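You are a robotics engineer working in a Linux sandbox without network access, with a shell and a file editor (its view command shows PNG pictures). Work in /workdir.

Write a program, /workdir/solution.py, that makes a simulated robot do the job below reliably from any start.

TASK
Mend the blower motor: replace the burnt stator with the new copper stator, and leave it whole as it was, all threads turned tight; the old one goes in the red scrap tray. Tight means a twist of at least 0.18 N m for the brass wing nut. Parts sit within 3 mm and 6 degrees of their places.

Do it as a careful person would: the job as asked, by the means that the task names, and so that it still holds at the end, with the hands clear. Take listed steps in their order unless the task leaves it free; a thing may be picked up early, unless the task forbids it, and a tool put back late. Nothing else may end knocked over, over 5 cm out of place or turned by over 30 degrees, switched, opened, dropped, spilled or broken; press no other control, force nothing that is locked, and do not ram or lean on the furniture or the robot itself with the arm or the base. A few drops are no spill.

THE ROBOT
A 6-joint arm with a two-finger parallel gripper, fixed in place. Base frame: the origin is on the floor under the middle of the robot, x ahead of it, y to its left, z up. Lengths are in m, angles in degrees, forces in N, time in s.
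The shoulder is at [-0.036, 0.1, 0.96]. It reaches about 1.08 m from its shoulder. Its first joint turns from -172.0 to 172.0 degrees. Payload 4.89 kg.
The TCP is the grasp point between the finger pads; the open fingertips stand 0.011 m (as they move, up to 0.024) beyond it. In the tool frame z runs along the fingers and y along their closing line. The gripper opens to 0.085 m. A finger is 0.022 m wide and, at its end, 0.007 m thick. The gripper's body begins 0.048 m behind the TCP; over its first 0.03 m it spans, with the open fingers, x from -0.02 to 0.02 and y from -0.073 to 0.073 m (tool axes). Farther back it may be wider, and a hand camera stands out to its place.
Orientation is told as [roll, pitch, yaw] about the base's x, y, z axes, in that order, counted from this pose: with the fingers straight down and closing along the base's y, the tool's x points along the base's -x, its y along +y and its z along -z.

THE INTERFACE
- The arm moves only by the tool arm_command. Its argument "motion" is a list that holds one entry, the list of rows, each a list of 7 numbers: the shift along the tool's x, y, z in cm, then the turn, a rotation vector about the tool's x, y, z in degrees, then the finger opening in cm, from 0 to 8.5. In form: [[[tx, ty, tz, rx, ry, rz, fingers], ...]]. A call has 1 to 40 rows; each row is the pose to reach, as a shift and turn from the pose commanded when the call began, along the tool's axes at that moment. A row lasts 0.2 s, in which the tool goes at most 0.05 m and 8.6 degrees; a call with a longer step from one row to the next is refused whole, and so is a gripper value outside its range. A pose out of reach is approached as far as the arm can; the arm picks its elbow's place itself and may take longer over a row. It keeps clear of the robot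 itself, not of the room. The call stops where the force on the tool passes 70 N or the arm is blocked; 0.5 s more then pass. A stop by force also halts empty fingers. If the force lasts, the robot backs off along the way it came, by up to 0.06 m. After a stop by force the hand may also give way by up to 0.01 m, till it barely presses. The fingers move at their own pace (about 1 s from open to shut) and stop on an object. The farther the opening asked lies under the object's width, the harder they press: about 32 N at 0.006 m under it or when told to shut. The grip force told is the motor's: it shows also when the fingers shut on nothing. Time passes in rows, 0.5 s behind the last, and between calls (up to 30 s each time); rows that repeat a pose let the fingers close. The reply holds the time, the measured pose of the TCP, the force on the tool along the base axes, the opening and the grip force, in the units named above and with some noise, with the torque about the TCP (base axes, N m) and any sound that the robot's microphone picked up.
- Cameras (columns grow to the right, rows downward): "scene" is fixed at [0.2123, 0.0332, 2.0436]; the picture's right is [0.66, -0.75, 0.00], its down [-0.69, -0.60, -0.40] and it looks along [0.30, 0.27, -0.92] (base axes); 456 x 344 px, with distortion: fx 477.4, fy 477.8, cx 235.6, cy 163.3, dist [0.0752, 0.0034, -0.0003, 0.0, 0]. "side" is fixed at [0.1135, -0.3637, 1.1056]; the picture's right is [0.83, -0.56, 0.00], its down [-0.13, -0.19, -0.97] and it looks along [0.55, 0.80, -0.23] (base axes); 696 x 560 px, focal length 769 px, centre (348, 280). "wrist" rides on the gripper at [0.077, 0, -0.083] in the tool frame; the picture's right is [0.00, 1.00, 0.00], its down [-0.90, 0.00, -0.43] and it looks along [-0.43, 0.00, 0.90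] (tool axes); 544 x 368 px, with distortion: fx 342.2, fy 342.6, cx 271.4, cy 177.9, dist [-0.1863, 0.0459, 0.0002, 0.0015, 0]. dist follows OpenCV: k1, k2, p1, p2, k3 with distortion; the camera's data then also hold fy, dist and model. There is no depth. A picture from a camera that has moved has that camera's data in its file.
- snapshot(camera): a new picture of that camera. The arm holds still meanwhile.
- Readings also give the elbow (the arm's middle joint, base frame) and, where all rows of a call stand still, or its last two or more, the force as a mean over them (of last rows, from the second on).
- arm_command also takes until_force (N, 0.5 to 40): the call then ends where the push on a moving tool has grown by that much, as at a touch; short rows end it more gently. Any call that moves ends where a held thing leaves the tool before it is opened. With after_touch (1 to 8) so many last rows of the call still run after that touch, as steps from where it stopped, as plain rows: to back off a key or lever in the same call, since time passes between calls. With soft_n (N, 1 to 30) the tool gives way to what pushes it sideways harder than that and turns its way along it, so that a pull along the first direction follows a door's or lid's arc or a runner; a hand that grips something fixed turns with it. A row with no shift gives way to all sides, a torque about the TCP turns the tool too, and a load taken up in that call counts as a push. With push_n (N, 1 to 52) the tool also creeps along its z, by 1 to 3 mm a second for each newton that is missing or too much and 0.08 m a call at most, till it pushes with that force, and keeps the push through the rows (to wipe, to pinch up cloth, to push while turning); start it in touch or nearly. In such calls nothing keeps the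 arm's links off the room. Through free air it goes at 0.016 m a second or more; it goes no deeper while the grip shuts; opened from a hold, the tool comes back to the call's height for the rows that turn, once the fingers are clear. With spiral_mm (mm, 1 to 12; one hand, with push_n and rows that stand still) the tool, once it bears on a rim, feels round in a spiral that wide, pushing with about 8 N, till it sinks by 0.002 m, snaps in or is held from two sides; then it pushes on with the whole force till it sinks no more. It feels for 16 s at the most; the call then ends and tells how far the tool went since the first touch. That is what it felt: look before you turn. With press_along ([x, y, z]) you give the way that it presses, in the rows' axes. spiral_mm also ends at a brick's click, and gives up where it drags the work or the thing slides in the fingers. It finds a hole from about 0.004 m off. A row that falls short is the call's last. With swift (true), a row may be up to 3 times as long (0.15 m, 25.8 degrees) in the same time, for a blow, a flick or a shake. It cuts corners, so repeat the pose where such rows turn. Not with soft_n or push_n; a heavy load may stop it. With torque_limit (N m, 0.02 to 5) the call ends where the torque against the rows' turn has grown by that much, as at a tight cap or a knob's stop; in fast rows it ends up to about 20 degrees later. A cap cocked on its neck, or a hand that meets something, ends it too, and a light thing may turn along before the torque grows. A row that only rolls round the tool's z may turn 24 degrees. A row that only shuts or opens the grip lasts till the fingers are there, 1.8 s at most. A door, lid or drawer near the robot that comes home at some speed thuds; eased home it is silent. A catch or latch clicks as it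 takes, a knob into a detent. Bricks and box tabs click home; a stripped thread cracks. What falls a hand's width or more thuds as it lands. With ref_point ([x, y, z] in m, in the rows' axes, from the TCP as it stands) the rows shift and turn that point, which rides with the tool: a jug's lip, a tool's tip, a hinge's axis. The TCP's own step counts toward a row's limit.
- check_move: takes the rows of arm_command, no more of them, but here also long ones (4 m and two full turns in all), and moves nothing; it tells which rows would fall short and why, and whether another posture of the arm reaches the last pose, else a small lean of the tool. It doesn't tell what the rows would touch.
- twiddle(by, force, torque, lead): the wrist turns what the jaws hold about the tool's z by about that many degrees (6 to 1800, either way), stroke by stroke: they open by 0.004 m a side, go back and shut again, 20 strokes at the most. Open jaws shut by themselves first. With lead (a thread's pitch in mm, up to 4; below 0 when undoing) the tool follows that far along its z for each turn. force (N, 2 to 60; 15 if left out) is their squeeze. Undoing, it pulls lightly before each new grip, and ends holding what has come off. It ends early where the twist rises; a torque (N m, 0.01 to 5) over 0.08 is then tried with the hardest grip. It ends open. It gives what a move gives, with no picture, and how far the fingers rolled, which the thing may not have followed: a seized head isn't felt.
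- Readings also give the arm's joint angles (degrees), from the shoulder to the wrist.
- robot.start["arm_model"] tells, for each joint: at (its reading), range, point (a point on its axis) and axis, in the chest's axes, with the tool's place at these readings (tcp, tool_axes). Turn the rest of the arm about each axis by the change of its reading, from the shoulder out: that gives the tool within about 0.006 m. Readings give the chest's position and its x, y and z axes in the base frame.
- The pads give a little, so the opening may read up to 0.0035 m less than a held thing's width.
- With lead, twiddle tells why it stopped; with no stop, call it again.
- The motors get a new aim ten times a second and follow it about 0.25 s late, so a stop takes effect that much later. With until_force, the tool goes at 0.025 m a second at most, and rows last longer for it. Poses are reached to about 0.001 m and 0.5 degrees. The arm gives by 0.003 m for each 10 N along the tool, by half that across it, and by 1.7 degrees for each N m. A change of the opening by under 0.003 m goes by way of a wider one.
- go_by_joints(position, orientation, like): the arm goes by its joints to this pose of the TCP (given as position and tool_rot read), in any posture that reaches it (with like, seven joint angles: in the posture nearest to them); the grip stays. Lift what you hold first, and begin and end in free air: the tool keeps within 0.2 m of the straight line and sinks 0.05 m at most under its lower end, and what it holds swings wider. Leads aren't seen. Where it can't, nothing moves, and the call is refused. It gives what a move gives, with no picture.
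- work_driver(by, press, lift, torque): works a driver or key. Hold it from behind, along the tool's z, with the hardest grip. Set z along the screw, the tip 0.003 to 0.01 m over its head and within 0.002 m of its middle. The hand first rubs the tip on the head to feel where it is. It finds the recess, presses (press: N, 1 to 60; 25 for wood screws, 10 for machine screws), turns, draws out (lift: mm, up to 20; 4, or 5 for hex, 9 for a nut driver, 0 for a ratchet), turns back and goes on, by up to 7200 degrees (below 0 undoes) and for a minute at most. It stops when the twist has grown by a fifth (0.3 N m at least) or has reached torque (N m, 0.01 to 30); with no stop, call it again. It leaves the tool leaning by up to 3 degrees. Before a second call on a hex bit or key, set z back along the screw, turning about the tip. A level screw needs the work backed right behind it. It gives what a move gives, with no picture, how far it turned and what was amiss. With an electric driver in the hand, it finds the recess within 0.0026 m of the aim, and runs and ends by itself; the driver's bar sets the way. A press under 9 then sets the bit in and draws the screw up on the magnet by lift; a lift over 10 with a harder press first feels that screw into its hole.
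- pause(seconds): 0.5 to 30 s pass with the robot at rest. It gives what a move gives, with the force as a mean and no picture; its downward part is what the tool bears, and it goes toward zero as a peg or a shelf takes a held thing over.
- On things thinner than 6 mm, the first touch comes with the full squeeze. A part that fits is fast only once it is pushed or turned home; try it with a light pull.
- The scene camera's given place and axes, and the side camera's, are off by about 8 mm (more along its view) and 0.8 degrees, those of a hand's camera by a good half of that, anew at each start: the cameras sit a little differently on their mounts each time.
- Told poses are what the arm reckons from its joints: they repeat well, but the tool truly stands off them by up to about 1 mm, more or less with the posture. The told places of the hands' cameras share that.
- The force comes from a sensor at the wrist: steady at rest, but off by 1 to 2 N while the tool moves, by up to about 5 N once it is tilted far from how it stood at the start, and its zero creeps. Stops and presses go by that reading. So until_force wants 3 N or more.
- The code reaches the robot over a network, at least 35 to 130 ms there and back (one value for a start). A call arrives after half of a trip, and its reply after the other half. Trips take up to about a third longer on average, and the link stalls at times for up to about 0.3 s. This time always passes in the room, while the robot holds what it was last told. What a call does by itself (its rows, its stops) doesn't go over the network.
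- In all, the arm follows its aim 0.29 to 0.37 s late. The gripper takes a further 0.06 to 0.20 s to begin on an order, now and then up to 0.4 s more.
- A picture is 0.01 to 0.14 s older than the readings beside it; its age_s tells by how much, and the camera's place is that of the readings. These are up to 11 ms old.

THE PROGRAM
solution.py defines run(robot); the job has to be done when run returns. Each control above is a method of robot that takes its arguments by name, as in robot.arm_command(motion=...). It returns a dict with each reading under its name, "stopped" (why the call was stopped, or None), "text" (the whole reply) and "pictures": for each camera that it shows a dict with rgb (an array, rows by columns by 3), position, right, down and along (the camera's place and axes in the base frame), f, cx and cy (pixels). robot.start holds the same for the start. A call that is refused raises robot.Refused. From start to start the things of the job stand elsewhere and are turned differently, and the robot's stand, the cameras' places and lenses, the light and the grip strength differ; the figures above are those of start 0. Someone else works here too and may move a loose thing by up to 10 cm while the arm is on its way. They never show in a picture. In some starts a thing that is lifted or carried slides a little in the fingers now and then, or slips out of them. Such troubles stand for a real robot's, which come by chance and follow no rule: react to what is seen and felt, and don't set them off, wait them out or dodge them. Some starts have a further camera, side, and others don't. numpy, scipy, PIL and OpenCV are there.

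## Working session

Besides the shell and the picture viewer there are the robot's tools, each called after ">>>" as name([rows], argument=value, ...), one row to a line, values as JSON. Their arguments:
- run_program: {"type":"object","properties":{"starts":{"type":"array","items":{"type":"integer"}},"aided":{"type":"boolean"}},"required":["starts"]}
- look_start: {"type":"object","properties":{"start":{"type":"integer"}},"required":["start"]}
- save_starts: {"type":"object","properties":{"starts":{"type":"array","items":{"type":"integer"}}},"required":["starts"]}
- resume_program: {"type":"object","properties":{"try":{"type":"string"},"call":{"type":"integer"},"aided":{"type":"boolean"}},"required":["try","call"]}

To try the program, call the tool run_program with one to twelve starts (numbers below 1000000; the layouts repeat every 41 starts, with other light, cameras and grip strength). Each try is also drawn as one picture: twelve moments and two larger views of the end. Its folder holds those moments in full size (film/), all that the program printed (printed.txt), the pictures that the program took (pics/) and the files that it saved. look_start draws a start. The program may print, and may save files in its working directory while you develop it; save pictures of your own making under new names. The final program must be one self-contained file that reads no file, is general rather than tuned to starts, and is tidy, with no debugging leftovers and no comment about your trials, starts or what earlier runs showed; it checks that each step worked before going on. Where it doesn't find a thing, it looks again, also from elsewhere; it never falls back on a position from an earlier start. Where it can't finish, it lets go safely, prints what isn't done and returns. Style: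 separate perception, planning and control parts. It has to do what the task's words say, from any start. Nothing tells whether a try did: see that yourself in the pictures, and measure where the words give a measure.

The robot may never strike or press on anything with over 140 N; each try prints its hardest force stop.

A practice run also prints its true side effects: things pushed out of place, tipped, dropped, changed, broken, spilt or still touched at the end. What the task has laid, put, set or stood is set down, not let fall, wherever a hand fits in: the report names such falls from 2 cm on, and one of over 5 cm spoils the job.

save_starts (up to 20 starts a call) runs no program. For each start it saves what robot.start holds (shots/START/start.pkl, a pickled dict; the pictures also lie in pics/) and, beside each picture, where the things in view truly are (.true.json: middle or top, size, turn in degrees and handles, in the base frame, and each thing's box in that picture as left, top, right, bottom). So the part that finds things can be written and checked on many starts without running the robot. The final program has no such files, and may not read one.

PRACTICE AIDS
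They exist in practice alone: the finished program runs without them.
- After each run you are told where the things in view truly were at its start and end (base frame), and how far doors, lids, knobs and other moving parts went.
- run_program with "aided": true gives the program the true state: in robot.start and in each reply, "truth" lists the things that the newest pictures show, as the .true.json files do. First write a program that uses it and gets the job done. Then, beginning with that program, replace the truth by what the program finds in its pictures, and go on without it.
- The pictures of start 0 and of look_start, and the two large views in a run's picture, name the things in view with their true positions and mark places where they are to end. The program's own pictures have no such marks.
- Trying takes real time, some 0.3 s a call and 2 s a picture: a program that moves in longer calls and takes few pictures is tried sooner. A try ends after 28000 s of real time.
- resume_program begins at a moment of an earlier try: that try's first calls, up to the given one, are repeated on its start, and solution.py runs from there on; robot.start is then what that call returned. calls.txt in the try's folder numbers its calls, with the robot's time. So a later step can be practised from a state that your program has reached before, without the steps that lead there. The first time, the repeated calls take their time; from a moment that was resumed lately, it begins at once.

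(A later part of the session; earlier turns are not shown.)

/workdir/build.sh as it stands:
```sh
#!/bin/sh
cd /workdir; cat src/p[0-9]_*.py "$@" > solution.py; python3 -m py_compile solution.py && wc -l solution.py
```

```bash
cd /workdir && cat src/p4_*.py
```

```text
# ======================================================================================
# Control: moving, feeling, gripping and turning
# ======================================================================================

EXACT = 0.0006


class Stuck(Exception):
    """The job cannot go on."""


class Upset(Exception):
    """Something went otherwise than planned; the step starts afresh with a look."""


class Arm:
    """Keeps track of the commanded pose, which the rows of each call are counted from."""

    SQUEEZE = 0.006

    def __init__(self, robot):
        self.robot = robot
        self.kinematics = Kinematics(robot.start)
        self.reply = robot.start
        self.aim = self.pose
        self.opening = min(self.width, WIDEST)
        self.held_width = None

    @property
    def pose(self):
        return read_pose(self.reply)

    @property
    def width(self):
        return self.reply["width"]

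    def send(self, rows, **limits):
        """Runs (pose, opening) rows. Returns why they stopped early, if they did."""
        for first in range(0, len(rows), 40):
            batch, origin = rows[first:first + 40], self.aim
            steps = [(origin.inverse @ pose, 100 * opening) for pose, opening in batch]
            motion = [np.r_[100 * step.p, turn_vector(step.R), fingers] for step, fingers in steps]
            try:
                self.reply = self.robot.arm_command(motion=[np.round(motion, 5).tolist()], **limits)
            except self.robot.Refused as refusal:
                raise Upset(f"a move was refused ({refusal})") from refusal
            self.aim, self.opening = batch[-1]
            stopped = self.reply["stopped"]
            if stopped or "push_n" in limits:
                self.aim = self.pose
            if self.held_width and self.width < self.held_width - min(0.003, self.held_width / 2):
                self.held_width = None
                raise Upset("the part slipped out of the fingers")
            if stopped:
                return stopped
        return None

    def move(self, *goals, opening=None, pace=0.04, settle=1, within=0.002):
        """Goes through free air by way of the given poses, and makes up for what it misses by."""
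        opening = self.opening if opening is None else opening
        for _ in range(3):
            poses = [self.aim]
            for goal in goals:
                poses += self.kinematics.path(poses[-1], goal, pace)
            poses += poses[-1:] * settle
            if self.send([(pose, opening) for pose in poses[1:]]):
                raise Upset("the arm was stopped on its way")
            pose, goals = self.pose, goals[-1:]
            if angle_between(pose, self.aim) > 1 or abs(pose.p[2] - self.aim.p[2]) > 0.004:
                self.aim = pose
            elif apart(pose.p, self.aim.p) > within:
                self.aim = self.aim.shifted((pose.p - self.aim.p) * (1, 1, 0))
            else:
                return

    def feel(self, goal, force=4.0, pace=0.004):
        """Goes straight to a pose unless something is met. Returns whether it met something."""
        start = self.aim
        poses = self.kinematics.path(start, goal, pace)
        if not self.send([(pose, self.opening) for pose in poses], until_force=force):
            return False
        way, gone = unit(goal.p - start.p), self.pose.p - start.p
        if np.linalg.norm(np.cross(gone, way)) < 0.002 and angle_between(start, goal) < 1:
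            self.aim = Pose(start.p + way * (gone @ way), goal.R)
        return True

    def feel_round(self, radius, push):
        """Pushes along the fingers and feels round for a hole. Returns how far the hand sank."""
        start = self.pose
        self.send([(self.aim, self.opening)] * 3, push_n=push, spiral_mm=1000 * radius)
        return start.local(self.pose.p)[2]

    def twist(self):
        """The mean torque about the vertical at rest."""
        values = []
        for _ in range(3):
            self.send([(self.aim, self.opening)])
            values.append(self.reply["torque"][2])
        return float(np.mean(values))

    def open(self, opening):
        self.held_width = None
        self.send([(self.aim, min(opening, WIDEST))])

    def grip(self, width, tolerance):
        """Closes on a thing of the given width. Returns whether it is held."""
        self.open(max(0.0, width - tolerance - self.SQUEEZE))
        if abs(self.width - width) <= tolerance and self.reply["finger_force"] > 8:
            self.held_width = self.width
        return self.held_width is not None

    def look(self, mount):
        hand = Body(hand_shape(round(max(self.width, 0.0), 3)), self.pose)
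        return View(self.robot.snapshot(camera="wrist")["pictures"]["wrist"], mount, hand)

    def look_from_above(self):
        return View(self.robot.snapshot(camera="scene")["pictures"]["scene"])


class Lookout:
    """Takes the hand camera where it is needed and keeps the map of the workplace true."""

    BENCH_HEIGHTS = (0.74, 0.6, 0.88)
    CALIBRATION_VIEWS = ((0, 0, 0.06), (90, 0, 0), (90, 25, 0),  # yaw, pitch and aim to the side
                         (0, 0, -0.06), (-90, 25, 0), (-90, 0, 0))

    def __init__(self, arm):
        self.arm, self.kinematics = arm, arm.kinematics
        self.mount = np.zeros(6)
        self.place = None
        self.sightings, self.overviews = [], []

    def look(self):
        return self.arm.look(self.mount)

    def go(self, goal, opening=None, load=None):
        """Moves to a pose by a way that is clear of everything known."""
        start, width = self.arm.aim, max(self.arm.width, 0.0)
        way = self.place.route(start, goal, (width,) if opening is None else (width, opening), load)
        self.arm.move(*(way or self.place.way_over_the_top(start, goal)), opening=opening)

    def look_at(self, target, distance, yaw=0.0):
        self.go(self.place.viewpoint(target, distance, yaw), WIDEST)
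        return self.look()

    def places_to_search(self):
        """Where the motor may be: as the scene camera suggests, and then all round."""
        for bearing in (None, 0, 40, -40, 80, -80):
            if bearing is not None:
                middle = np.r_[self.kinematics.base[:2], self.BENCH_HEIGHTS[0]]
                yield middle + 0.75 * towards(bearing)
            view = self.arm.look_from_above()
            for height in self.BENCH_HEIGHTS:
                for hint in motor_hints(view, height):
                    if 0.4 < apart(hint, self.kinematics.base) < 1.0:
                        yield hint
                        break

    def survey(self):
        """Finds the motor and views it from several sides, which also calibrates the camera."""
        for hint in self.places_to_search():
            goal = self.kinematics.viewpoint(hint + 0.03 * Z, 0.45)
            goal = goal.raised(max(0.0, self.BENCH_HEIGHTS[0] + 0.32 - goal.p[2]))
            self.arm.move(self.kinematics.within_reach(goal), opening=WIDEST)
            view = self.look()
            found = [find_motor(view, near) for near in [hint, *motor_hints(view, hint[2])]]
            motor = next((pose for pose in found if pose is not None), None)
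            if motor is not None:
                break
        else:
            raise Stuck("the motor cannot be found")
        self.place = Workplace(self.kinematics, motor)
        self.sightings, self.overviews = [(view, motor)], [view]
        aside = np.cross(Z, self.kinematics.outward(motor.p))
        for yaw, pitch, side in self.CALIBRATION_VIEWS:
            target = motor.p + 0.075 * Z + side * aside
            self.arm.move(self.kinematics.viewpoint(target, 0.21 + pitch / 800, yaw, pitch))
            view = self.look()
            seen = find_motor(view, motor.p)
            if seen is not None:
                self.sightings.append((view, seen))
        if len(self.sightings) < 4:
            raise Stuck("the motor cannot be seen clearly")
        self.calibrate()
        self.overviews.append(self.look_at(self.place.motor @ (0.1, -0.1, 0), 0.42))
        for view in self.overviews:
            self.place.note_bare_bench(view)
        for name in ("tray", "new stator"):
            seen = find(self.overviews[-1], KINDS[name], self.place, self.place.others())
            if seen and seen[0].fits(KINDS[name]):
                self.place.note(name, seen[0].pose)
            else:
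                self.locate(name)

    def calibrate(self, height=None):
        motor, self.mount = calibrate(self.sightings, height)
        self.place.note_motor(motor)

    def examine(self, name):
        """Looks at a noted thing from two sides; notes it exactly, or forgets it if it is gone."""
        place, kind, views = self.place, KINDS[name], []
        for hand in sorted(place.close_views(name), key=lambda hand: apart(hand.p, self.arm.aim.p)):
            self.go(hand, WIDEST)
            views.append(self.look())
        noted = place.bodies[name]
        place.forget(name)
        seen = identify(views, kind, noted.middle, place.others(), place.level, [noted.pose])
        if np.linalg.norm(seen.pose @ kind.shape.middle - noted.middle) > 0.4 * kind.shape.radius:
            seen = identify(views, kind, seen.pose @ kind.shape.middle, place.others(), place.level)
        if seen.fits(kind) and place.admits(Body(kind.shape, seen.pose)):
            phase = coil_phase(views, seen.pose) if kind is NEW_STATOR else 0
            place.note(name, seen.pose.spun(phase))
            if name != "tray":
                place.note_pushed_leaflet(name)
        return name in place.bodies

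    def locate(self, name):
        """Finds a thing, where it was last seen or else anywhere on the bench."""
        place = self.place
        if name in place.bodies and self.examine(name):
            return
        for target, distance, yaw in list(place.search_views(name)):
            view = self.look_at(target, distance, yaw)
            for seen in find(view, KINDS[name], place, place.others())[:2]:
                place.note(name, seen.pose)
                if self.examine(name):
                    return
        raise Stuck(f"the {name} cannot be found")

    def confirm(self, name, held=None):
        """Looks whether a thing is still where it was noted, and notes it more exactly."""
        view, kind, body = self.look(), KINDS[name], self.place.bodies[name]
        others = self.place.others(name) + ([held] if held else [])
        seen = judge([view], kind, body.pose, others, slack(0.001, 0, 0, 2 * bool(kind.period)))
        if seen.edges < 0.33 and has_moved(view, kind, body, others):
            self.place.forget(name)
            raise Upset(f"the {name} is not where it was")
        self.place.note(name, seen.pose)


class Handler:
    """Picks parts up, carries them and sets them down."""

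    def __init__(self, arm, lookout):
        self.arm, self.lookout, self.kinematics = arm, lookout, arm.kinematics
        self.name = self.load = self.grasp = None

    @property
    def place(self):
        return self.lookout.place

    @property
    def part(self):
        """The held part, in the base frame."""
        return Body(self.load.shape, self.arm.pose @ self.load.pose)

    def take(self, name, grasp):
        """Closes the fingers, which stand round a part, and takes it off the map."""
        self.place.seated.discard(name)
        if not self.arm.grip(grasp.width, min(grasp.tolerance, 0.7 * grasp.width)):
            self.arm.open(grasp.opening)
            raise Upset(f"the fingers missed the {name}")
        self.name, self.grasp = name, grasp
        self.load = Body(KINDS[name].shape, grasp.hand.inverse)
        self.place.forget(name)

    def pick(self, name, grasp):
        """Takes hold of a located part, looking again on the way in, and lifts it."""
        arm, place = self.arm, self.place
        loose = name not in place.seated

        def hand():
            return place.bodies[name].pose @ grasp.hand

        place.tried.append(hand())
        self.lookout.go(place.hover(hand(), place.bodies[name]), grasp.opening)
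        if loose:
            self.lookout.confirm(name)
            arm.move(place.hover(hand(), place.bodies[name]), settle=0)
        if arm.feel(hand(), pace=0.005) and np.linalg.norm(arm.aim.p - hand().p) > 0.003:
            place.seated.discard(name)
            raise Upset(f"the fingers met something on the way to the {name}")
        if loose:
            self.lookout.confirm(name)
        arm.move(hand(), within=EXACT)
        self.take(name, grasp)
        self.lift()

    def lift(self):
        """Draws the part off a post, or back along the fingers until it is clear of the bench."""
        part, place, hand = self.part, self.place, self.arm.aim
        if place.posts_at(part):
            goal = hand.raised(max(0.004, max(place.posts_at(part)) + OVER_POSTS - part.bottom))
        else:
            goal = hand.backed(max(0.02, place.level + TRAVEL_HEIGHT - part.bottom) / -hand.axis[2])
        if self.arm.feel(self.kinematics.within_reach(goal, 0), force=20, pace=0.005):
            self.arm.feel(hand, force=30)
            self.let_go()
            raise Upset("the part is caught")

    def look_at_load(self):
        """Measures how the part sits in the fingers."""
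        view, hand, kind = self.lookout.look(), self.arm.pose, KINDS[self.name]
        errors = np.array([0.001, 0.0002, 0.0012, 0, 1.5, 1.5 * (kind is END_SHIELD)])
        seen = judge([view], kind, self.part.pose, self.place.others(), errors, axes=hand.R)
        self.load = Body(self.load.shape, hand.inverse @ seen.pose)

    def carry(self, hand):
        """Takes the part to a pose; it rises over the flat bench before it crosses."""
        aim, goal = self.arm.aim, self.kinematics.within_reach(hand, 0)
        rise = goal.p[2] - aim.p[2]
        if rise > 0.01:
            self.lookout.go(self.kinematics.within_reach(aim.raised(rise)), load=self.load)
        self.lookout.go(goal, load=self.load)

    def let_go(self):
        """Opens the fingers and draws them back."""
        part, arm = self.part, self.arm
        self.place.note(self.name, part.pose)
        self.name = self.load = None
        arm.open(self.grasp.opening)
        arm.move(self.kinematics.within_reach(self.place.hover(arm.aim, part), 0), pace=0.015)

    def set_down(self, hand):
        """Lowers the part from over a place until it stands there. Returns whether it does."""
        if not self.arm.feel(hand.raised(0.006), force=3, pace=0.005):
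            self.arm.feel(hand.raised(-0.003), force=3, pace=0.0012)
        if self.arm.aim.p[2] > hand.p[2] + 0.006:
            self.arm.move(hand.raised(TRAVEL_HEIGHT), pace=0.015)
            return False
        self.let_go()
        return True

    def park(self):
        """Stands the part on a free spot of the bench."""
        for _ in range(4):
            hand = self.place.parking_place(self.load, self.grasp, self.arm.aim)
            if hand is None:
                break
            spot = hand @ self.load.middle
            self.carry(hand.raised(TRAVEL_HEIGHT))
            if self.set_down(hand):
                return
            self.place.bare &= apart(self.place.grid, spot) > 0.05
        raise Stuck(f"there is no free spot for the {self.name}")

    def pick_anyhow(self, name):
        """Picks a located part up. Returns whether the grasp is one to fit it with."""
        fitting = self.place.fitting_grasp(name)
        grasp = fitting or self.place.moving_grasp(name)
        if grasp is None:
            self.place.seated.discard(name)
            raise Upset(f"there is no way to grasp the {name}")
        self.pick(name, grasp)
        return grasp is fitting

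    def fetch(self, name):
        """Takes a located part in a fitting grasp, first moving it to a better spot if need be."""
        for _ in range(5):
            if self.pick_anyhow(name):
                return
            self.park()
            self.lookout.locate(name)
        raise Upset(f"the {name} does not come to stand upright")

    def put_aside(self, name):
        """Takes a located part to a free spot, unless it is out of the way already."""
        if not self.place.is_out_of_the_way(name):
            self.pick_anyhow(name)
            self.park()

    def press_home(self, name, top, opening):
        """Presses a fitted part down with the fingertips. Returns its height over its seat."""
        arm, yaw = self.arm, lean_and_yaw(self.arm.aim)[1]
        hand = tips_at(self.place.seat(name) @ (top * Z), yaw, opening)
        arm.move(hand.raised(0.015), opening=opening, pace=0.015)
        arm.feel(hand.raised(-0.006), force=12, pace=0.0015)
        height = arm.pose.p[2] - hand.p[2]
        arm.move(hand.raised(0.06), pace=0.015)
        return height

    def recover(self):
        """After an upset: frees the hand and draws it back."""
        arm = self.arm
        if self.name and not arm.held_width:
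            self.place.note(self.name, self.part.pose)
            self.place.forget(self.name)
            self.name = self.load = None
        if self.name:
            self.lift()
            self.park()
        else:
            arm.open(max(arm.opening, min(arm.width + 0.008, WIDEST), 0.016))
            arm.feel(self.kinematics.within_reach(arm.aim.backed(0.05), 0), force=20, pace=0.005)


class NutTurner:
    """Turns a wing nut on its stud in half turns, letting go for the way back."""

    OPEN = 0.036
    STRADDLE = 0.009
    OVER_STUD = STUD_TOP - NUT_SEAT - 0.0004
    NEARLY_SEATED = 0.0002
    ROW_TURN = 22.5
    TIGHT = 0.32

    def __init__(self, arm, stud, wings, rise):
        """`wings` is the direction of the nut's wings and `rise` its height over its seat."""
        self.arm, self.stud, self.rise = arm, np.array(stud, float), rise
        top = tips_at(self.stud + (NUT_HUB + THREAD_LENGTH + 0.004) * Z, 0, 0)
        self.lean = arm.kinematics.lean_to_reach(top)
        self.ahead = arm.kinematics.swivel(self.stud)
        self.yaw = self.ahead + wrap(wings - self.ahead, 180)

    def hand(self, lift=0.0):
        """The hand's pose on the wings: over the hub, and never so low as to pinch the stud."""
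        height = max(self.rise + NUT_HUB + 0.001, self.OVER_STUD) + lift
        return tips_at(self.stud + height * Z, self.yaw, WING_THICKNESS, self.lean)

    def clear(self):
        return self.arm.kinematics.within_reach(self.hand(lift=0.04))

    def sweep(self, by, opening):
        """Rows that turn the hand; with shut fingers, it follows the thread."""
        count = math.ceil(abs(by) / self.ROW_TURN - 1e-6)
        rows = []
        for _ in range(count):
            self.yaw += by / count
            self.rise += 0 if opening else THREAD_PITCH * by / count / 360
            rows.append((self.hand(), opening))
        return rows

    def room(self, direction):
        """How far the hand may turn in one stroke."""
        return min(180.0, ROLL_LIMIT - direction * (self.yaw - self.ahead))

    def stroke(self, rows, **limits):
        """Runs rows that end with the fingers on the wings. Returns whether a limit ended them."""
        stopped = self.arm.send(rows, **limits)
        if not 0.0005 < self.arm.width < 2 * WING_THICKNESS or (stopped and not limits):
            raise Upset("the fingers lost the nut's wings")
        return bool(stopped)

    def grip(self, direction, room):
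        """Shuts the fingers on the wings, half a turn back if the stroke needs that room."""
        rows = []
        if self.room(direction) < room:
            rows = [(self.hand(), self.OPEN)] + self.sweep(-180 * direction, self.OPEN)
            rows.append((self.hand(), self.OPEN))
        self.stroke(rows + [(self.hand(), 0.0)] * 2)

    def find_hub(self, doubt=0.006):
        """Lowers the fingers astride the wings onto the hub, which tells the nut's height."""
        above = self.hand(lift=doubt)
        self.arm.move(above, opening=self.STRADDLE, pace=0.01, settle=4, within=EXACT)
        if not self.arm.feel(self.hand(lift=-doubt - 0.0015), force=3, pace=0.0012):
            raise Upset("the nut is not on its stud")
        self.rise = (self.arm.pose @ (fingertip(WING_THICKNESS) * Z))[2] - NUT_HUB - self.stud[2]
        self.arm.move(self.hand())

    def is_held_down(self):
        """Pulls at the gripped nut to see whether the thread holds it."""
        before = self.arm.pose.p[2]
        self.arm.feel(self.hand(lift=0.0055), force=8, pace=0.002)
        held = self.arm.pose.p[2] < before + 0.0025
        if held:
            self.arm.move(self.hand())
        return held

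    def undo(self):
        """Unscrews the nut and ends holding it."""
        for _ in range(22):
            self.grip(1, 145)
            if self.rise > THREAD_LENGTH - 0.0006 and not self.is_held_down():
                return
            self.stroke(self.sweep(self.room(1), 0) + [(self.hand(), 0.0)])
            self.rise = min(self.rise, THREAD_LENGTH)
        raise Upset("the nut does not come off")

    def run_down(self):
        """Screws the nut down until it is nearly on its seat, or meets resistance."""
        checked = False
        while self.rise > self.NEARLY_SEATED + 1e-6:
            stroke = min(180.0, (self.rise - self.NEARLY_SEATED) / THREAD_PITCH * 360)
            self.grip(-1, min(stroke, 145))
            rows = self.sweep(-min(stroke, self.room(-1)), 0)
            if self.stroke(rows + rows[-1:], torque_limit=0.22):
                self.yaw = self.ahead + wrap(lean_and_yaw(self.arm.pose)[1] - self.ahead)
                break
            if not checked and self.rise < THREAD_LENGTH - 0.001:
                checked = True
                if not self.is_held_down():
                    self.arm.feel(self.hand(), force=3, pace=0.0012)
                    raise Upset("the nut has not taken the thread")

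    def nudge(self, by):
        """Turns by a small step. Returns the twist that the nut then bears."""
        self.stroke(self.sweep(by, 0))
        return self.arm.reply["torque"][2]

    def tighten(self, most):
        """Turns on in small steps, by `most` at the most. Returns whether the nut is tight."""
        zero = self.arm.twist()
        self.grip(-1, most)
        start, twist = self.yaw, 0.0
        while twist < self.TIGHT and start - self.yaw < most:
            twist = self.nudge(-1.5) - zero
        tight = twist >= self.TIGHT
        for _ in range(5):
            if twist > 0.1:
                twist = self.nudge(1.5) - zero
        return tight

    def withdraw(self):
        self.arm.open(0.02)
        self.arm.move(self.clear())
```

```bash
cd /workdir && cat dbg.py
```

```text
# ---- development harness (never part of the final file)
import pickle as _pk, traceback as _tb, time as _time, sys as _sys
_LOG=open('log.txt','w'); _T0=_time.process_time()
np.set_printoptions(precision=4,suppress=True,linewidth=200)
def log(*a): print(*a,file=_LOG,flush=True)
def truth(name,reply=None):
    return [t for t in (reply or Spy.last).get('truth',[]) if name in t['name']]
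_TN={'right nut':'nut','left nut':'nut','end shield':'shield','old stator':'burnt','new stator':'copper','tray':'scrap'}
def _where():
    f=_sys._getframe(2); names=[]
    while f:
        n=f.f_code.co_name
        if n not in ('send','f','w','persist','run','<module>','<lambda>','look') and f.f_code.co_filename==_where.__code__.co_filename: names.append(n)
        f=f.f_back
    return '.'.join(names[::-1][-3:])
class Spy:
    last=None; n=0; tag=''; lookout=None; handler=None; seen=[]
    def __init__(s,r): s.r=r; s.start=r.start; s.Refused=r.Refused; s.tape=[('start',{},r.start)]; Spy.last=r.start; Spy.me=s
    def __getattr__(s,name):
        def f(**k):
            out=getattr(s.r,name)(**k); Spy.n+=1; w=_where(); L=Spy.lookout; H=Spy.handler; st=None
            if name=='snapshot':
                Spy.seen=out.get('truth',[])
                if L and L.place: st=dict(mount=L.mount,motor=(L.place.motor.p,L.place.motor.R),bodies={n:(b.pose.p,b.pose.R) for n,b in L.place.bodies.items()},seated=set(L.place.seated),held=H and H.name and (H.name,H.load.pose.p,H.load.pose.R))
                log(f'  {Spy.n} snap',k['camera'],w)
            elif name!='check_move':
                Spy.last=out
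                log(f'  {Spy.n} t{out["time_s"]:.0f}',w,len(k['motion'][0]) if 'motion' in k else name,' '.join(f'{a[:5]}={b:.3g}' for a,b in k.items() if a!='motion' and np.isscalar(b)),*out['position'],'|',*out['tool_rot'],'F',*out.get('mean force',out['wrist_force']),'Tz',out['torque'][2],'w',out['width'],out['finger_force'],(out['stopped'] or '')[:90],out.get('sound','') or '')
            s.tape.append((name,k,out,Spy.tag or w,st))
            return out
        return f
def _err(name,pose):
    ts=[t for t in Spy.seen if _TN[name] in t['name']]
    if not ts: return ''
    c=pose@KINDS[name].shape.middle; t=min(ts,key=lambda t:np.linalg.norm(c-t.get('centre',t.get('top'))))
    return 'err %s tilt %.0f/%s dyaw %.1f'%(((c-t.get('centre',t.get('top')))*1000).round(1),pose.tilt,t.get('tilt'),wrap(pose.yaw-t['yaw'],KINDS[name].period or 45))
def _trace(owner,name,after):
    old=owner[name] if isinstance(owner,dict) else getattr(owner,name)
    def w(*a,**k):
        r=old(*a,**k); after(r,*a,**k); return r
    owner.__setitem__(name,w) if isinstance(owner,dict) else setattr(owner,name,w)
_KN={WING_NUT:'left nut',END_SHIELD:'end shield',OLD_STATOR:'old stator',NEW_STATOR:'new stator',SCRAP_TRAY:'tray'}
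def _s(kind,s): return 'ov %.2f ed %.2f %s'%(s.overlap,s.edges,_err(_KN[kind],s.pose))
_trace(Lookout,'__init__',lambda r,s,*a: setattr(Spy,'lookout',s))
_trace(Handler,'__init__',lambda r,s,*a: setattr(Spy,'handler',s))
def _cal(r,s,*a):
    t=truth('shield',s.arm.robot.start); M=s.place.motor
    log('CAL',len(s.sightings),(M.p-[*t[0]['centre'][:2],0.735])*1000 if t else M.p,wrap(M.yaw-t[0]['yaw']) if t else M.yaw,0,s.mount)
_trace(Lookout,'calibrate',_cal)
_depth=[0]; _find=find; _identify=identify
def find(view,kind,*a,**k):
    _depth[0]+=1; r=_find(view,kind,*a,**k); _depth[0]-=1
    log('FIND',_KN[kind],*[_s(kind,s)+';' for s in r[:2]]); return r
def identify(views,kind,*a,**k):
    _depth[0]+=1; r=_identify(views,kind,*a,**k); _depth[0]-=1
    if not _depth[0]: log('IDENT',Spy.n,_KN[kind],_s(kind,r))
    return r
_trace(globals(),'judge',lambda r,view,kind,*a,**k: _depth[0] or log('JUDGE',Spy.n,_KN[kind],_s(kind,r)))
_trace(globals(),'coil_phase',lambda r,views,pose: log('PHASE',_err('new stator',pose@Pose.standing((0,0,0),r))))
_trace(Handler,'look_at_load',lambda r,s,*a: log('LOAD',s.name,((s.load.pose.p-s.grasp.hand.inverse.p)*1000).round(2),turn_vector(s.load.pose.R@s.grasp.hand.R).round(1)))
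_trace(Handler,'press_home',lambda r,s,n,*a: log('PRESS',n,'%.2f'%(r*1000)))
_trace(Handler,'take',lambda r,s,n,g: log('TOOK',n,'lean %.0f in part %.0f w %.4f/%.4f'%(180-s.arm.aim.tilt,180-g.hand.tilt,s.arm.width,g.width)))
_trace(NutTurner,'find_hub',lambda r,s,*a: log('HUB %.2f'%(s.rise*1000)))
_TQ=[]
_trace(NutTurner,'nudge',lambda r,s,*a: _TQ.append('%.0f:%.2f'%(-s.rise/THREAD_PITCH*360,r)))
def _tight(r,s,*a): log('TIGHT',r,'yaw %.0f'%wrap(s.yaw-Spy.lookout.place.motor.yaw,180),*(_TQ if max(float(x.split(':')[1]) for x in _TQ)>0.13 else [_TQ[0],_TQ[-1]])); _TQ.clear()
_trace(NutTurner,'tighten',_tight)
_trace(Arm,'feel_round',lambda r,s,*a: log('SPIRAL %.1f'%(r*1000),s.reply['text'].split('first touch')[-1][:32],(s.reply['stopped'] or '')[17:60]))
_trace(Upset,'__init__',lambda r,s,*a: log('UPSET',Spy.n,*a))
_trace(Stuck,'__init__',lambda r,s,*a: log('STUCK',Spy.n,*a))
_persist=Repair.persist
def _p(s,title,step):
    log('STEP',title,'call',Spy.n,'t',Spy.last['time_s'])
    try: return _persist(s,title,step)
    except Stuck: raise
    except Exception: log('CRASH',_tb.format_exc()); raise
Repair.persist=_p
def harness(body):
    def run(robot):
        spy=Spy(robot)
        if 'wrist' not in spy.start.get('pictures',{}): spy.start=dict(spy.start,pictures=robot.snapshot(camera='wrist')['pictures'])
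        try: body(spy)
        except Exception: log(_tb.format_exc()); print(_tb.format_exc()[-500:])
        finally:
            _pk.dump(spy.tape,open('tape.pkl','wb')); print('calls',Spy.n,'t',Spy.last.get('time_s'),'cpu %.0f'%(_time.process_time()-_T0))
    return run
_run0=run; run=harness(run)
```

```bash
cd /workdir && grep -h TIGHT runs/031_start1*/log.txt | tail -8 | cut -c1-400; ./build.sh dbg.py
```

```text
2233 solution.pygrep: runs/031_start1*/log.txt: No such file or directory
```

>>> run_program(starts=[82,83,84,85,86,87,88,89,90,91,92,93], aided=true)

```text
start 82: the program ran to its end; ended at 1107 s after 598 calls; force stops 0; side effects: none; picture: runs/038_start82/film.png
truly, at the start (base frame, m): new copper stator middle [0.73, 0.301, 0.754], turned -39.0 degrees; motor rotor middle [0.68, 0.43, 0.818], turned -90.0 degrees; motor end shield middle [0.68, 0.43, 0.821], turned -90.0 degrees; brass wing nut middle [0.68, 0.477, 0.837], turned -90.0 degrees; brass wing nut middle [0.68, 0.383, 0.837], turned -90.0 degrees; burnt stator middle [0.68, 0.43, 0.797], turned -90.0 degrees; motor scrap top [0.59, 0.155, 0.739], turned -94.0 degrees
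truly, at the end (base frame, m): new copper stator middle [0.68, 0.43, 0.797], turned 2.0 degrees; motor rotor middle [0.68, 0.43, 0.818], turned -71.0 degrees; motor end shield middle [0.68, 0.43, 0.821], turned -90.0 degrees; brass wing nut middle [0.68, 0.477, 0.837], turned -130.0 degrees; brass wing nut middle [0.68, 0.383, 0.837], turned -144.0 degrees; burnt stator middle [0.59, 0.156, 0.758], turned -139.0 degrees; motor scrap top [0.59, 0.155, 0.739], turned -94.0 degrees; blower motor leaflet middle [0.938, 0.429, 0.868], turned -92.0 degrees; rotor block middle [0.765, 0.595, 0.747], turned -90.0 degrees; red scrap tray middle [0.59, 0.155, 0.749], turned -94.0 degrees
fit the new stator: the part slipped out of the fingers; starting the step again
Done: the new stator is in, both nuts are tight and the old stator is in the tray.
calls 598 t 1106.9 cpu 22

start 83: the program ran to its end; ended at 1095 s after 559 calls; force stops 0; side effects: none; picture: runs/038_start83/film.png
truly, at the start (base frame, m): new copper stator middle [0.784, 0.445, 0.754], turned -54.0 degrees; motor rotor middle [0.672, 0.502, 0.818], turned -45.0 degrees; motor end shield middle [0.672, 0.502, 0.821], turned -45.0 degrees; brass wing nut middle [0.639, 0.535, 0.837], turned -45.0 degrees; brass wing nut middle [0.705, 0.469, 0.837], turned -45.0 degrees; burnt stator middle [0.672, 0.502, 0.797], turned -45.0 degrees; motor scrap top [0.732, 0.28, 0.739], turned -59.0 degrees
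truly, at the end (base frame, m): new copper stator middle [0.672, 0.502, 0.797], turned -90.0 degrees; motor rotor middle [0.672, 0.502, 0.818], turned -45.0 degrees; motor end shield middle [0.672, 0.502, 0.821], turned -45.0 degrees; brass wing nut middle [0.639, 0.535, 0.837], turned -135.0 degrees; brass wing nut middle [0.705, 0.469, 0.837], turned -142.0 degrees; burnt stator middle [0.731, 0.28, 0.758], turned -44.0 degrees; motor scrap top [0.732, 0.28, 0.739], turned -59.0 degrees; blower motor leaflet middle [0.87, 0.659, 0.868], turned -46.0 degrees; rotor block middle [0.615, 0.679, 0.747], turned -45.0 degrees; red scrap tray middle [0.732, 0.28, 0.749], turned -59.0 degrees
Done: the new stator is in, both nuts are tight and the old stator is in the tray.
calls 559 t 1094.5 cpu 19

start 84: the program ran to its end; ended at 978 s after 542 calls; force stops 0; side effects: none; picture: runs/038_start84/film.png
truly, at the start (base frame, m): new copper stator middle [0.596, 0.375, 0.754], turned -154.0 degrees; motor rotor middle [0.68, 0.53, 0.818], turned -90.0 degrees; motor end shield middle [0.68, 0.53, 0.821], turned -90.0 degrees; brass wing nut middle [0.68, 0.577, 0.837], turned -90.0 degrees; brass wing nut middle [0.68, 0.483, 0.837], turned -90.0 degrees; burnt stator middle [0.68, 0.53, 0.797], turned -90.0 degrees; motor scrap top [0.672, 0.239, 0.739], turned -89.0 degrees
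truly, at the end (base frame, m): new copper stator middle [0.68, 0.53, 0.797], turned -133.0 degrees; motor rotor middle [0.68, 0.53, 0.818], turned -90.0 degrees; motor end shield middle [0.68, 0.53, 0.821], turned -90.0 degrees; brass wing nut middle [0.68, 0.577, 0.837], turned -127.0 degrees; brass wing nut middle [0.68, 0.483, 0.837], turned -134.0 degrees; burnt stator middle [0.673, 0.239, 0.758], turned -120.0 degrees; motor scrap top [0.672, 0.239, 0.739], turned -89.0 degrees; blower motor leaflet middle [0.929, 0.533, 0.868], turned -88.0 degrees; rotor block middle [0.765, 0.695, 0.747], turned -90.0 degrees; red scrap tray middle [0.672, 0.239, 0.749], turned -89.0 degrees
Done: the new stator is in, both nuts are tight and the old stator is in the tray.
calls 542 t 978.3 cpu 18

start 85: the program ran to its end; ended at 1002 s after 558 calls; force stops 0; side effects: none; picture: runs/038_start85/film.png
truly, at the start (base frame, m): new copper stator middle [0.771, 0.366, 0.754], turned -65.0 degrees; motor rotor middle [0.73, 0.48, 0.818], turned -90.0 degrees; motor end shield middle [0.73, 0.48, 0.821], turned -90.0 degrees; brass wing nut middle [0.73, 0.527, 0.837], turned -90.0 degrees; brass wing nut middle [0.73, 0.433, 0.837], turned -90.0 degrees; burnt stator middle [0.73, 0.48, 0.797], turned -90.0 degrees; motor scrap top [0.695, 0.205, 0.739], turned -117.0 degrees; red scrap tray middle [0.695, 0.205, 0.749], turned -117.0 degrees; green lead middle [0.63, -0.015, 0.738]; green plug middle [0.727, 0.011, 0.741], turned -90.0 degrees; green plug middle [0.727, -0.041, 0.741], turned -90.0 degrees
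truly, at the end (base frame, m): new copper stator middle [0.73, 0.48, 0.797], turned -44.0 degrees; motor rotor middle [0.73, 0.48, 0.818], turned -90.0 degrees; motor end shield middle [0.73, 0.48, 0.821], turned -90.0 degrees; brass wing nut middle [0.73, 0.527, 0.837], turned -127.0 degrees; brass wing nut middle [0.73, 0.433, 0.837], turned 35.0 degrees; burnt stator middle [0.694, 0.205, 0.758], turned -132.0 degrees; motor scrap top [0.695, 0.205, 0.739], turned -117.0 degrees; blower motor leaflet middle [0.969, 0.557, 0.868], turned -90.0 degrees; rotor block middle [0.815, 0.645, 0.747], turned -90.0 degrees; red scrap tray middle [0.695, 0.205, 0.749], turned -117.0 degrees
Done: the new stator is in, both nuts are tight and the old stator is in the tray.
calls 558 t 1001.9 cpu 18

start 86: the program ran to its end; ended at 1074 s after 559 calls; force stops 0; side effects: none; picture: runs/038_start86/film.png
truly, at the start (base frame, m): new copper stator middle [0.743, 0.348, 0.754], turned -145.0 degrees; motor rotor middle [0.68, 0.48, 0.818], turned -90.0 degrees; motor end shield middle [0.68, 0.48, 0.821], turned -90.0 degrees; brass wing nut middle [0.68, 0.527, 0.837], turned -90.0 degrees; brass wing nut middle [0.68, 0.433, 0.837], turned -90.0 degrees; burnt stator middle [0.68, 0.48, 0.797], turned -90.0 degrees; motor scrap top [0.623, 0.196, 0.739], turned -88.0 degrees
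truly, at the end (base frame, m): new copper stator middle [0.68, 0.48, 0.797], turned -134.0 degrees; motor rotor middle [0.68, 0.48, 0.818], turned -90.0 degrees; motor end shield middle [0.68, 0.48, 0.821], turned -90.0 degrees; brass wing nut middle [0.68, 0.527, 0.837], turned 53.0 degrees; brass wing nut middle [0.68, 0.433, 0.837], turned -141.0 degrees; burnt stator middle [0.622, 0.196, 0.758], turned -133.0 degrees; motor scrap top [0.623, 0.196, 0.739], turned -88.0 degrees; blower motor leaflet middle [0.936, 0.551, 0.868], turned -88.0 degrees; rotor block middle [0.765, 0.645, 0.747], turned -90.0 degrees; red scrap tray middle [0.623, 0.196, 0.749], turned -88.0 degrees
screw the left nut on: the left nut is not where it was; starting the step again
Done: the new stator is in, both nuts are tight and the old stator is in the tray.
calls 559 t 1073.7 cpu 24

start 87: the program ran to its end; ended at 1060 s after 564 calls; force stops 0; side effects: none; picture: runs/038_start87/film.png
truly, at the start (base frame, m): new copper stator middle [0.268, -0.771, 0.754], turned -176.0 degrees; motor rotor middle [0.38, -0.73, 0.818], turned 180.0 degrees; motor end shield middle [0.38, -0.73, 0.821], turned -180.0 degrees; brass wing nut middle [0.427, -0.73, 0.837], turned -180.0 degrees; brass wing nut middle [0.333, -0.73, 0.837], turned -180.0 degrees; burnt stator middle [0.38, -0.73, 0.797], turned -180.0 degrees; motor scrap top [0.14, -0.708, 0.739], turned -169.0 degrees
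truly, at the end (base frame, m): new copper stator middle [0.38, -0.73, 0.797], turned -136.0 degrees; motor rotor middle [0.38, -0.73, 0.818], turned 180.0 degrees; motor end shield middle [0.38, -0.73, 0.821], turned -179.0 degrees; brass wing nut middle [0.427, -0.73, 0.837], turned -52.0 degrees; brass wing nut middle [0.333, -0.73, 0.837], turned 119.0 degrees; burnt stator middle [0.141, -0.708, 0.758], turned 146.0 degrees; motor scrap top [0.14, -0.708, 0.739], turned -169.0 degrees; blower motor leaflet middle [0.259, -0.934, 0.868], turned 177.0 degrees; rotor block middle [0.545, -0.815, 0.747], turned -180.0 degrees; red scrap tray middle [0.14, -0.708, 0.749], turned -169.0 degrees
screw the left nut on: the part slipped out of the fingers; starting the step again
Done: the new stator is in, both nuts are tight and the old stator is in the tray.
calls 564 t 1060.0 cpu 25

start 88: the program ran to its end; ended at 963 s after 552 calls; force stops 0; side effects: none; picture: runs/038_start88/film.png
truly, at the start (base frame, m): new copper stator middle [0.846, 0.337, 0.754], turned -174.0 degrees; motor rotor middle [0.78, 0.48, 0.818], turned -90.0 degrees; motor end shield middle [0.78, 0.48, 0.821], turned -90.0 degrees; brass wing nut middle [0.78, 0.527, 0.837], turned -90.0 degrees; brass wing nut middle [0.78, 0.433, 0.837], turned -90.0 degrees; burnt stator middle [0.78, 0.48, 0.797], turned -90.0 degrees; motor scrap top [0.699, 0.224, 0.739], turned -74.0 degrees
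truly, at the end (base frame, m): new copper stator middle [0.78, 0.48, 0.797], turned -135.0 degrees; motor rotor middle [0.78, 0.48, 0.818], turned -90.0 degrees; motor end shield middle [0.78, 0.48, 0.821], turned -90.0 degrees; brass wing nut middle [0.78, 0.527, 0.837], turned 48.0 degrees; brass wing nut middle [0.78, 0.433, 0.837], turned -145.0 degrees; burnt stator middle [0.699, 0.224, 0.758], turned -134.0 degrees; motor scrap top [0.699, 0.224, 0.739], turned -74.0 degrees; blower motor leaflet middle [1.032, 0.467, 0.868], turned -88.0 degrees; rotor block middle [0.865, 0.645, 0.747], turned -90.0 degrees; red scrap tray middle [0.699, 0.224, 0.749], turned -74.0 degrees
Done: the new stator is in, both nuts are tight and the old stator is in the tray.
calls 552 t 963.4 cpu 18

start 89: the program ran to its end; ended at 973 s after 543 calls; force stops 0; side effects: none; picture: runs/038_start89/film.png
truly, at the start (base frame, m): new copper stator middle [0.902, -0.04, 0.754], turned 106.0 degrees; motor rotor middle [0.83, 0.08, 0.818], turned -90.0 degrees; motor end shield middle [0.83, 0.08, 0.821], turned -90.0 degrees; brass wing nut middle [0.83, 0.127, 0.837], turned -90.0 degrees; brass wing nut middle [0.83, 0.033, 0.837], turned -90.0 degrees; burnt stator middle [0.83, 0.08, 0.797], turned -90.0 degrees; motor scrap top [0.751, -0.181, 0.739], turned -79.0 degrees
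truly, at the end (base frame, m): new copper stator middle [0.83, 0.08, 0.797], turned 89.0 degrees; motor rotor middle [0.83, 0.08, 0.818], turned -90.0 degrees; motor end shield middle [0.83, 0.08, 0.821], turned -90.0 degrees; brass wing nut middle [0.83, 0.127, 0.837], turned 22.0 degrees; brass wing nut middle [0.83, 0.033, 0.837], turned 12.0 degrees; burnt stator middle [0.752, -0.181, 0.758], turned -79.0 degrees; motor scrap top [0.751, -0.181, 0.739], turned -79.0 degrees; blower motor leaflet middle [1.085, 0.047, 0.868], turned -91.0 degrees; rotor block middle [0.915, 0.245, 0.747], turned -90.0 degrees; red scrap tray middle [0.751, -0.181, 0.749], turned -79.0 degrees
Done: the new stator is in, both nuts are tight and the old stator is in the tray.
calls 543 t 972.9 cpu 18

start 90: the program ran to its end; ended at 1035 s after 554 calls; force stops 0; side effects: none; picture: runs/038_start90/film.png
truly, at the start (base frame, m): new copper stator middle [0.638, 0.518, 0.754], turned -153.0 degrees; motor rotor middle [0.68, 0.63, 0.818], turned -90.0 degrees; motor end shield middle [0.68, 0.63, 0.821], turned -90.0 degrees; brass wing nut middle [0.68, 0.677, 0.837], turned -90.0 degrees; brass wing nut middle [0.68, 0.583, 0.837], turned -90.0 degrees; burnt stator middle [0.68, 0.63, 0.797], turned -90.0 degrees; motor scrap top [0.605, 0.345, 0.739], turned -89.0 degrees; red lead middle [0.579, -0.005, 0.738]; red plug middle [0.677, 0.021, 0.741], turned -90.0 degrees; red plug middle [0.677, -0.031, 0.741], turned -90.0 degrees; green lead middle [0.58, 0.135, 0.738]; green plug middle [0.677, 0.109, 0.741], turned -90.0 degrees; green plug middle [0.677, 0.161, 0.741], turned -90.0 degrees; red scrap tray middle [0.605, 0.345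, 0.749], turned -89.0 degrees
truly, at the end (base frame, m): new copper stator middle [0.68, 0.63, 0.797], turned -132.0 degrees; motor rotor middle [0.68, 0.63, 0.818], turned -90.0 degrees; motor end shield middle [0.68, 0.63, 0.821], turned -90.0 degrees; brass wing nut middle [0.68, 0.677, 0.837], turned 60.0 degrees; brass wing nut middle [0.68, 0.583, 0.837], turned -133.0 degrees; burnt stator middle [0.604, 0.345, 0.758], turned -119.0 degrees; motor scrap top [0.605, 0.345, 0.739], turned -89.0 degrees; blower motor leaflet middle [0.941, 0.617, 0.868], turned -89.0 degrees; rotor block middle [0.765, 0.795, 0.747], turned -90.0 degrees; red scrap tray middle [0.605, 0.345, 0.749], turned -89.0 degrees
Done: the new stator is in, both nuts are tight and the old stator is in the tray.
calls 554 t 1034.5 cpu 18

start 91: the program ran to its end; ended at 1023 s after 545 calls; force stops 0; side effects: none; picture: runs/038_start91/film.png
truly, at the start (base frame, m): new copper stator middle [0.776, 0.473, 0.754], turned -109.0 degrees; motor rotor middle [0.68, 0.48, 0.818], turned -90.0 degrees; motor end shield middle [0.68, 0.48, 0.821], turned -90.0 degrees; brass wing nut middle [0.68, 0.527, 0.837], turned -90.0 degrees; brass wing nut middle [0.68, 0.433, 0.837], turned -90.0 degrees; burnt stator middle [0.68, 0.48, 0.797], turned -90.0 degrees; motor scrap top [0.609, 0.188, 0.739], turned -84.0 degrees; red scrap tray middle [0.609, 0.188, 0.749], turned -84.0 degrees
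truly, at the end (base frame, m): new copper stator middle [0.68, 0.48, 0.797], turned -89.0 degrees; motor rotor middle [0.68, 0.48, 0.818], turned -90.0 degrees; motor end shield middle [0.68, 0.48, 0.821], turned -90.0 degrees; brass wing nut middle [0.68, 0.527, 0.837], turned 52.0 degrees; brass wing nut middle [0.68, 0.433, 0.837], turned -136.0 degrees; burnt stator middle [0.608, 0.189, 0.758], turned -129.0 degrees; motor scrap top [0.609, 0.188, 0.739], turned -84.0 degrees; rotor block middle [0.765, 0.645, 0.747], turned -90.0 degrees; blower motor leaflet middle [0.94, 0.405, 0.868], turned -88.0 degrees; red scrap tray middle [0.609, 0.188, 0.749], turned -84.0 degrees
fit the end shield: the end shield is not where it was; starting the step again
Done: the new stator is in, both nuts are tight and the old stator is in the tray.
calls 545 t 1023.0 cpu 25

start 92: the program ran to its end; ended at 1056 s after 539 calls; force stops 0; side effects: none; picture: runs/038_start92/film.png
truly, at the start (base frame, m): new copper stator middle [0.708, 0.459, 0.754], turned -168.0 degrees; motor rotor middle [0.68, 0.58, 0.818], turned -90.0 degrees; motor end shield middle [0.68, 0.58, 0.821], turned -90.0 degrees; brass wing nut middle [0.68, 0.627, 0.837], turned -90.0 degrees; brass wing nut middle [0.68, 0.533, 0.837], turned -90.0 degrees; burnt stator middle [0.68, 0.58, 0.797], turned -90.0 degrees; motor scrap top [0.577, 0.337, 0.739], turned -81.0 degrees; red scrap tray middle [0.577, 0.337, 0.749], turned -81.0 degrees; green lead middle [0.58, 0.085, 0.738]
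truly, at the end (base frame, m): new copper stator middle [0.68, 0.58, 0.797], turned -177.0 degrees; motor rotor middle [0.68, 0.58, 0.818], turned -90.0 degrees; motor end shield middle [0.68, 0.58, 0.821], turned -89.0 degrees; brass wing nut middle [0.68, 0.627, 0.837], turned 57.0 degrees; brass wing nut middle [0.68, 0.533, 0.837], turned -129.0 degrees; burnt stator middle [0.577, 0.337, 0.758], turned -111.0 degrees; motor scrap top [0.577, 0.337, 0.739], turned -81.0 degrees; blower motor leaflet middle [0.923, 0.626, 0.868], turned -91.0 degrees; rotor block middle [0.765, 0.745, 0.747], turned -90.0 degrees; red scrap tray middle [0.577, 0.337, 0.749], turned -81.0 degrees
Done: the new stator is in, both nuts are tight and the old stator is in the tray.
calls 539 t 1056.1 cpu 18

start 93: the program ran to its end; ended at 1110 s after 597 calls; force stops 0; side effects: none; picture: runs/038_start93/film.png
truly, at the start (base frame, m): new copper stator middle [0.761, 0.523, 0.754], turned -158.0 degrees; motor rotor middle [0.68, 0.63, 0.818], turned -90.0 degrees; motor end shield middle [0.68, 0.63, 0.821], turned -90.0 degrees; brass wing nut middle [0.68, 0.677, 0.837], turned -90.0 degrees; brass wing nut middle [0.68, 0.583, 0.837], turned -90.0 degrees; burnt stator middle [0.68, 0.63, 0.797], turned -90.0 degrees; motor scrap top [0.739, 0.346, 0.739], turned 176.0 degrees
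truly, at the end (base frame, m): new copper stator middle [0.68, 0.63, 0.797], turned -130.0 degrees; motor rotor middle [0.68, 0.63, 0.818], turned -91.0 degrees; motor end shield middle [0.68, 0.63, 0.821], turned -90.0 degrees; brass wing nut middle [0.68, 0.677, 0.837], turned 58.0 degrees; brass wing nut middle [0.68, 0.583, 0.837], turned 50.0 degrees; burnt stator middle [0.739, 0.346, 0.758], turned -124.0 degrees; motor scrap top [0.739, 0.346, 0.739], turned 176.0 degrees; blower motor leaflet middle [0.94, 0.597, 0.868], turned -89.0 degrees; rotor block middle [0.765, 0.795, 0.747], turned -90.0 degrees; red scrap tray middle [0.739, 0.346, 0.749], turned 176.0 degrees
take the right nut off: the part slipped out of the fingers; starting the step again
fit the new stator: the part slipped out of the fingers; starting the step again
fit the end shield: the part slipped out of the fingers; starting the step again
Done: the new stator is in, both nuts are tight and the old stator is in the tray.
calls 597 t 1109.9 cpu 27
```

```bash
cd /workdir && for s in 82 83 84 85 86 87 88 89 90 91 92 93; do echo "== $s"; grep -hE "PHASE|LOAD new|PRESS|UPSET|SPIRAL|TOOK new" runs/038_start$s/log.txt | cut -c1-150; done
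```

```text
== 82
PHASE err [ 0.2  0.9 -0.5] tilt 0/0 dyaw -0.7
TOOK new stator lean 0 in part 0 w 0.0728/0.0730
LOAD new stator [-0.31 -0.12 -0.51] [ 0.  -0.9 -0. ]
UPSET 156 the part slipped out of the fingers
PHASE err [-0.2  0.6 -1.2] tilt 0/0 dyaw 0.6
TOOK new stator lean 0 in part 0 w 0.0617/0.0620
PHASE err [ 0.2  0.4 -0.5] tilt 0/0 dyaw -1.7
TOOK new stator lean 0 in part 0 w 0.0728/0.0730
LOAD new stator [-1.17 -0.16 -0.18] [ 0.  -1.1  0. ]
PRESS new stator 0.12
PRESS end shield 0.14
== 83
PHASE err [-0.7 -0.6 -0.3] tilt 0/0 dyaw 0.5
TOOK new stator lean 0 in part 0 w 0.0728/0.0730
LOAD new stator [-1.23 -0.17 -0.52] [-0.  -0.9  0. ]
PRESS new stator -0.38
PRESS end shield -0.36
== 84
PHASE err [-1.3 -0.5 -1.5] tilt 0/0 dyaw -1.6
TOOK new stator lean 0 in part 0 w 0.0728/0.0730
LOAD new stator [-0.1  -0.24 -0.26] [ 0.  -0.7  0. ]
PRESS new stator 0.12
PRESS end shield -0.06
== 85
PHASE err [ 0.3  0.4 -0.5] tilt 0/0 dyaw -1.0
TOOK new stator lean 0 in part 0 w 0.0728/0.0730
LOAD new stator [-0.58 -0.15  0.03] [ 0.  -0.9 -0. ]
PRESS new stator 0.02
PRESS end shield -0.16
== 86
PHASE err [-0.1 -0.  -1.4] tilt 0/0 dyaw -0.8
TOOK new stator lean 0 in part 0 w 0.0728/0.0730
LOAD new stator [-0.44 -0.33  0.2 ] [-0.  -0.3 -0. ]
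PRESS new stator -0.18
PRESS end shield -0.26
UPSET 235 the left nut is not where it was
SPIRAL 5.1 : [-0.0002, -0.0001, 0.0]
== 87
PHASE err [ 0.8  0.7 -0.2] tilt 0/0 dyaw 1.3
TOOK new stator lean 0 in part 0 w 0.0728/0.0730
LOAD new stator [-0.92  0.51 -0.35] [-0.  -0.5  0. ]
PRESS new stator -0.38
PRESS end shield -0.06
UPSET 243 the part slipped out of the fingers
== 88
PHASE err [-0.8  0.1 -0.2] tilt 0/0 dyaw -0.1
TOOK new stator lean 0 in part 0 w 0.0727/0.0730
LOAD new stator [-0.29  0.15 -0.42] [ 0.  -1.1  0. ]
PRESS new stator 0.02
PRESS end shield -0.16
== 89
PHASE err [-0.8  1.4 -0.7] tilt 0/0 dyaw 0.6
TOOK new stator lean 0 in part 0 w 0.0728/0.0730
LOAD new stator [-0.18  0.59  0.32] [ 0.  -0.9 -0. ]
PRESS new stator -0.08
PRESS end shield 0.14
== 90
PHASE err [-0.9 -0.6 -1.5] tilt 0/0 dyaw -2.5
TOOK new stator lean 0 in part 0 w 0.0728/0.0730
LOAD new stator [-0.98  0.11 -0.46] [-0.  -0.6  0. ]
PRESS new stator -0.28
PRESS end shield -0.06
== 91
PHASE err [ 0.2  0.  -0.3] tilt 0/0 dyaw 0.7
TOOK new stator lean 0 in part 0 w 0.0728/0.0730
LOAD new stator [-0.54  0.33 -0.03] [ 0.  -0.8 -0. ]
PRESS new stator 0.12
UPSET 160 the end shield is not where it was
PRESS end shield 0.24
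== 92
PHASE err [-0.2  0.4 -0.3] tilt 0/0 dyaw -1.8
TOOK new stator lean 0 in part 0 w 0.0728/0.0730
LOAD new stator [-0.05  0.48 -0.1 ] [-0.  -0.9  0. ]
PRESS new stator -0.38
PRESS end shield -0.06
== 93
UPSET 60 the part slipped out of the fingers
PHASE err [ 1.  -0.  -0.3] tilt 0/0 dyaw -2.4
TOOK new stator lean 0 in part 0 w 0.0728/0.0730
UPSET 161 the part slipped out of the fingers
PHASE err [ 0.6 -0.1 -0.3] tilt 0/0 dyaw -1.7
TOOK new stator lean 0 in part 0 w 0.0728/0.0730
LOAD new stator [0.17 0.03 1.77] [ 0.  -0.5 -0. ]
PRESS new stator -0.08
UPSET 202 the part slipped out of the fingers
PRESS end shield 0.14
```

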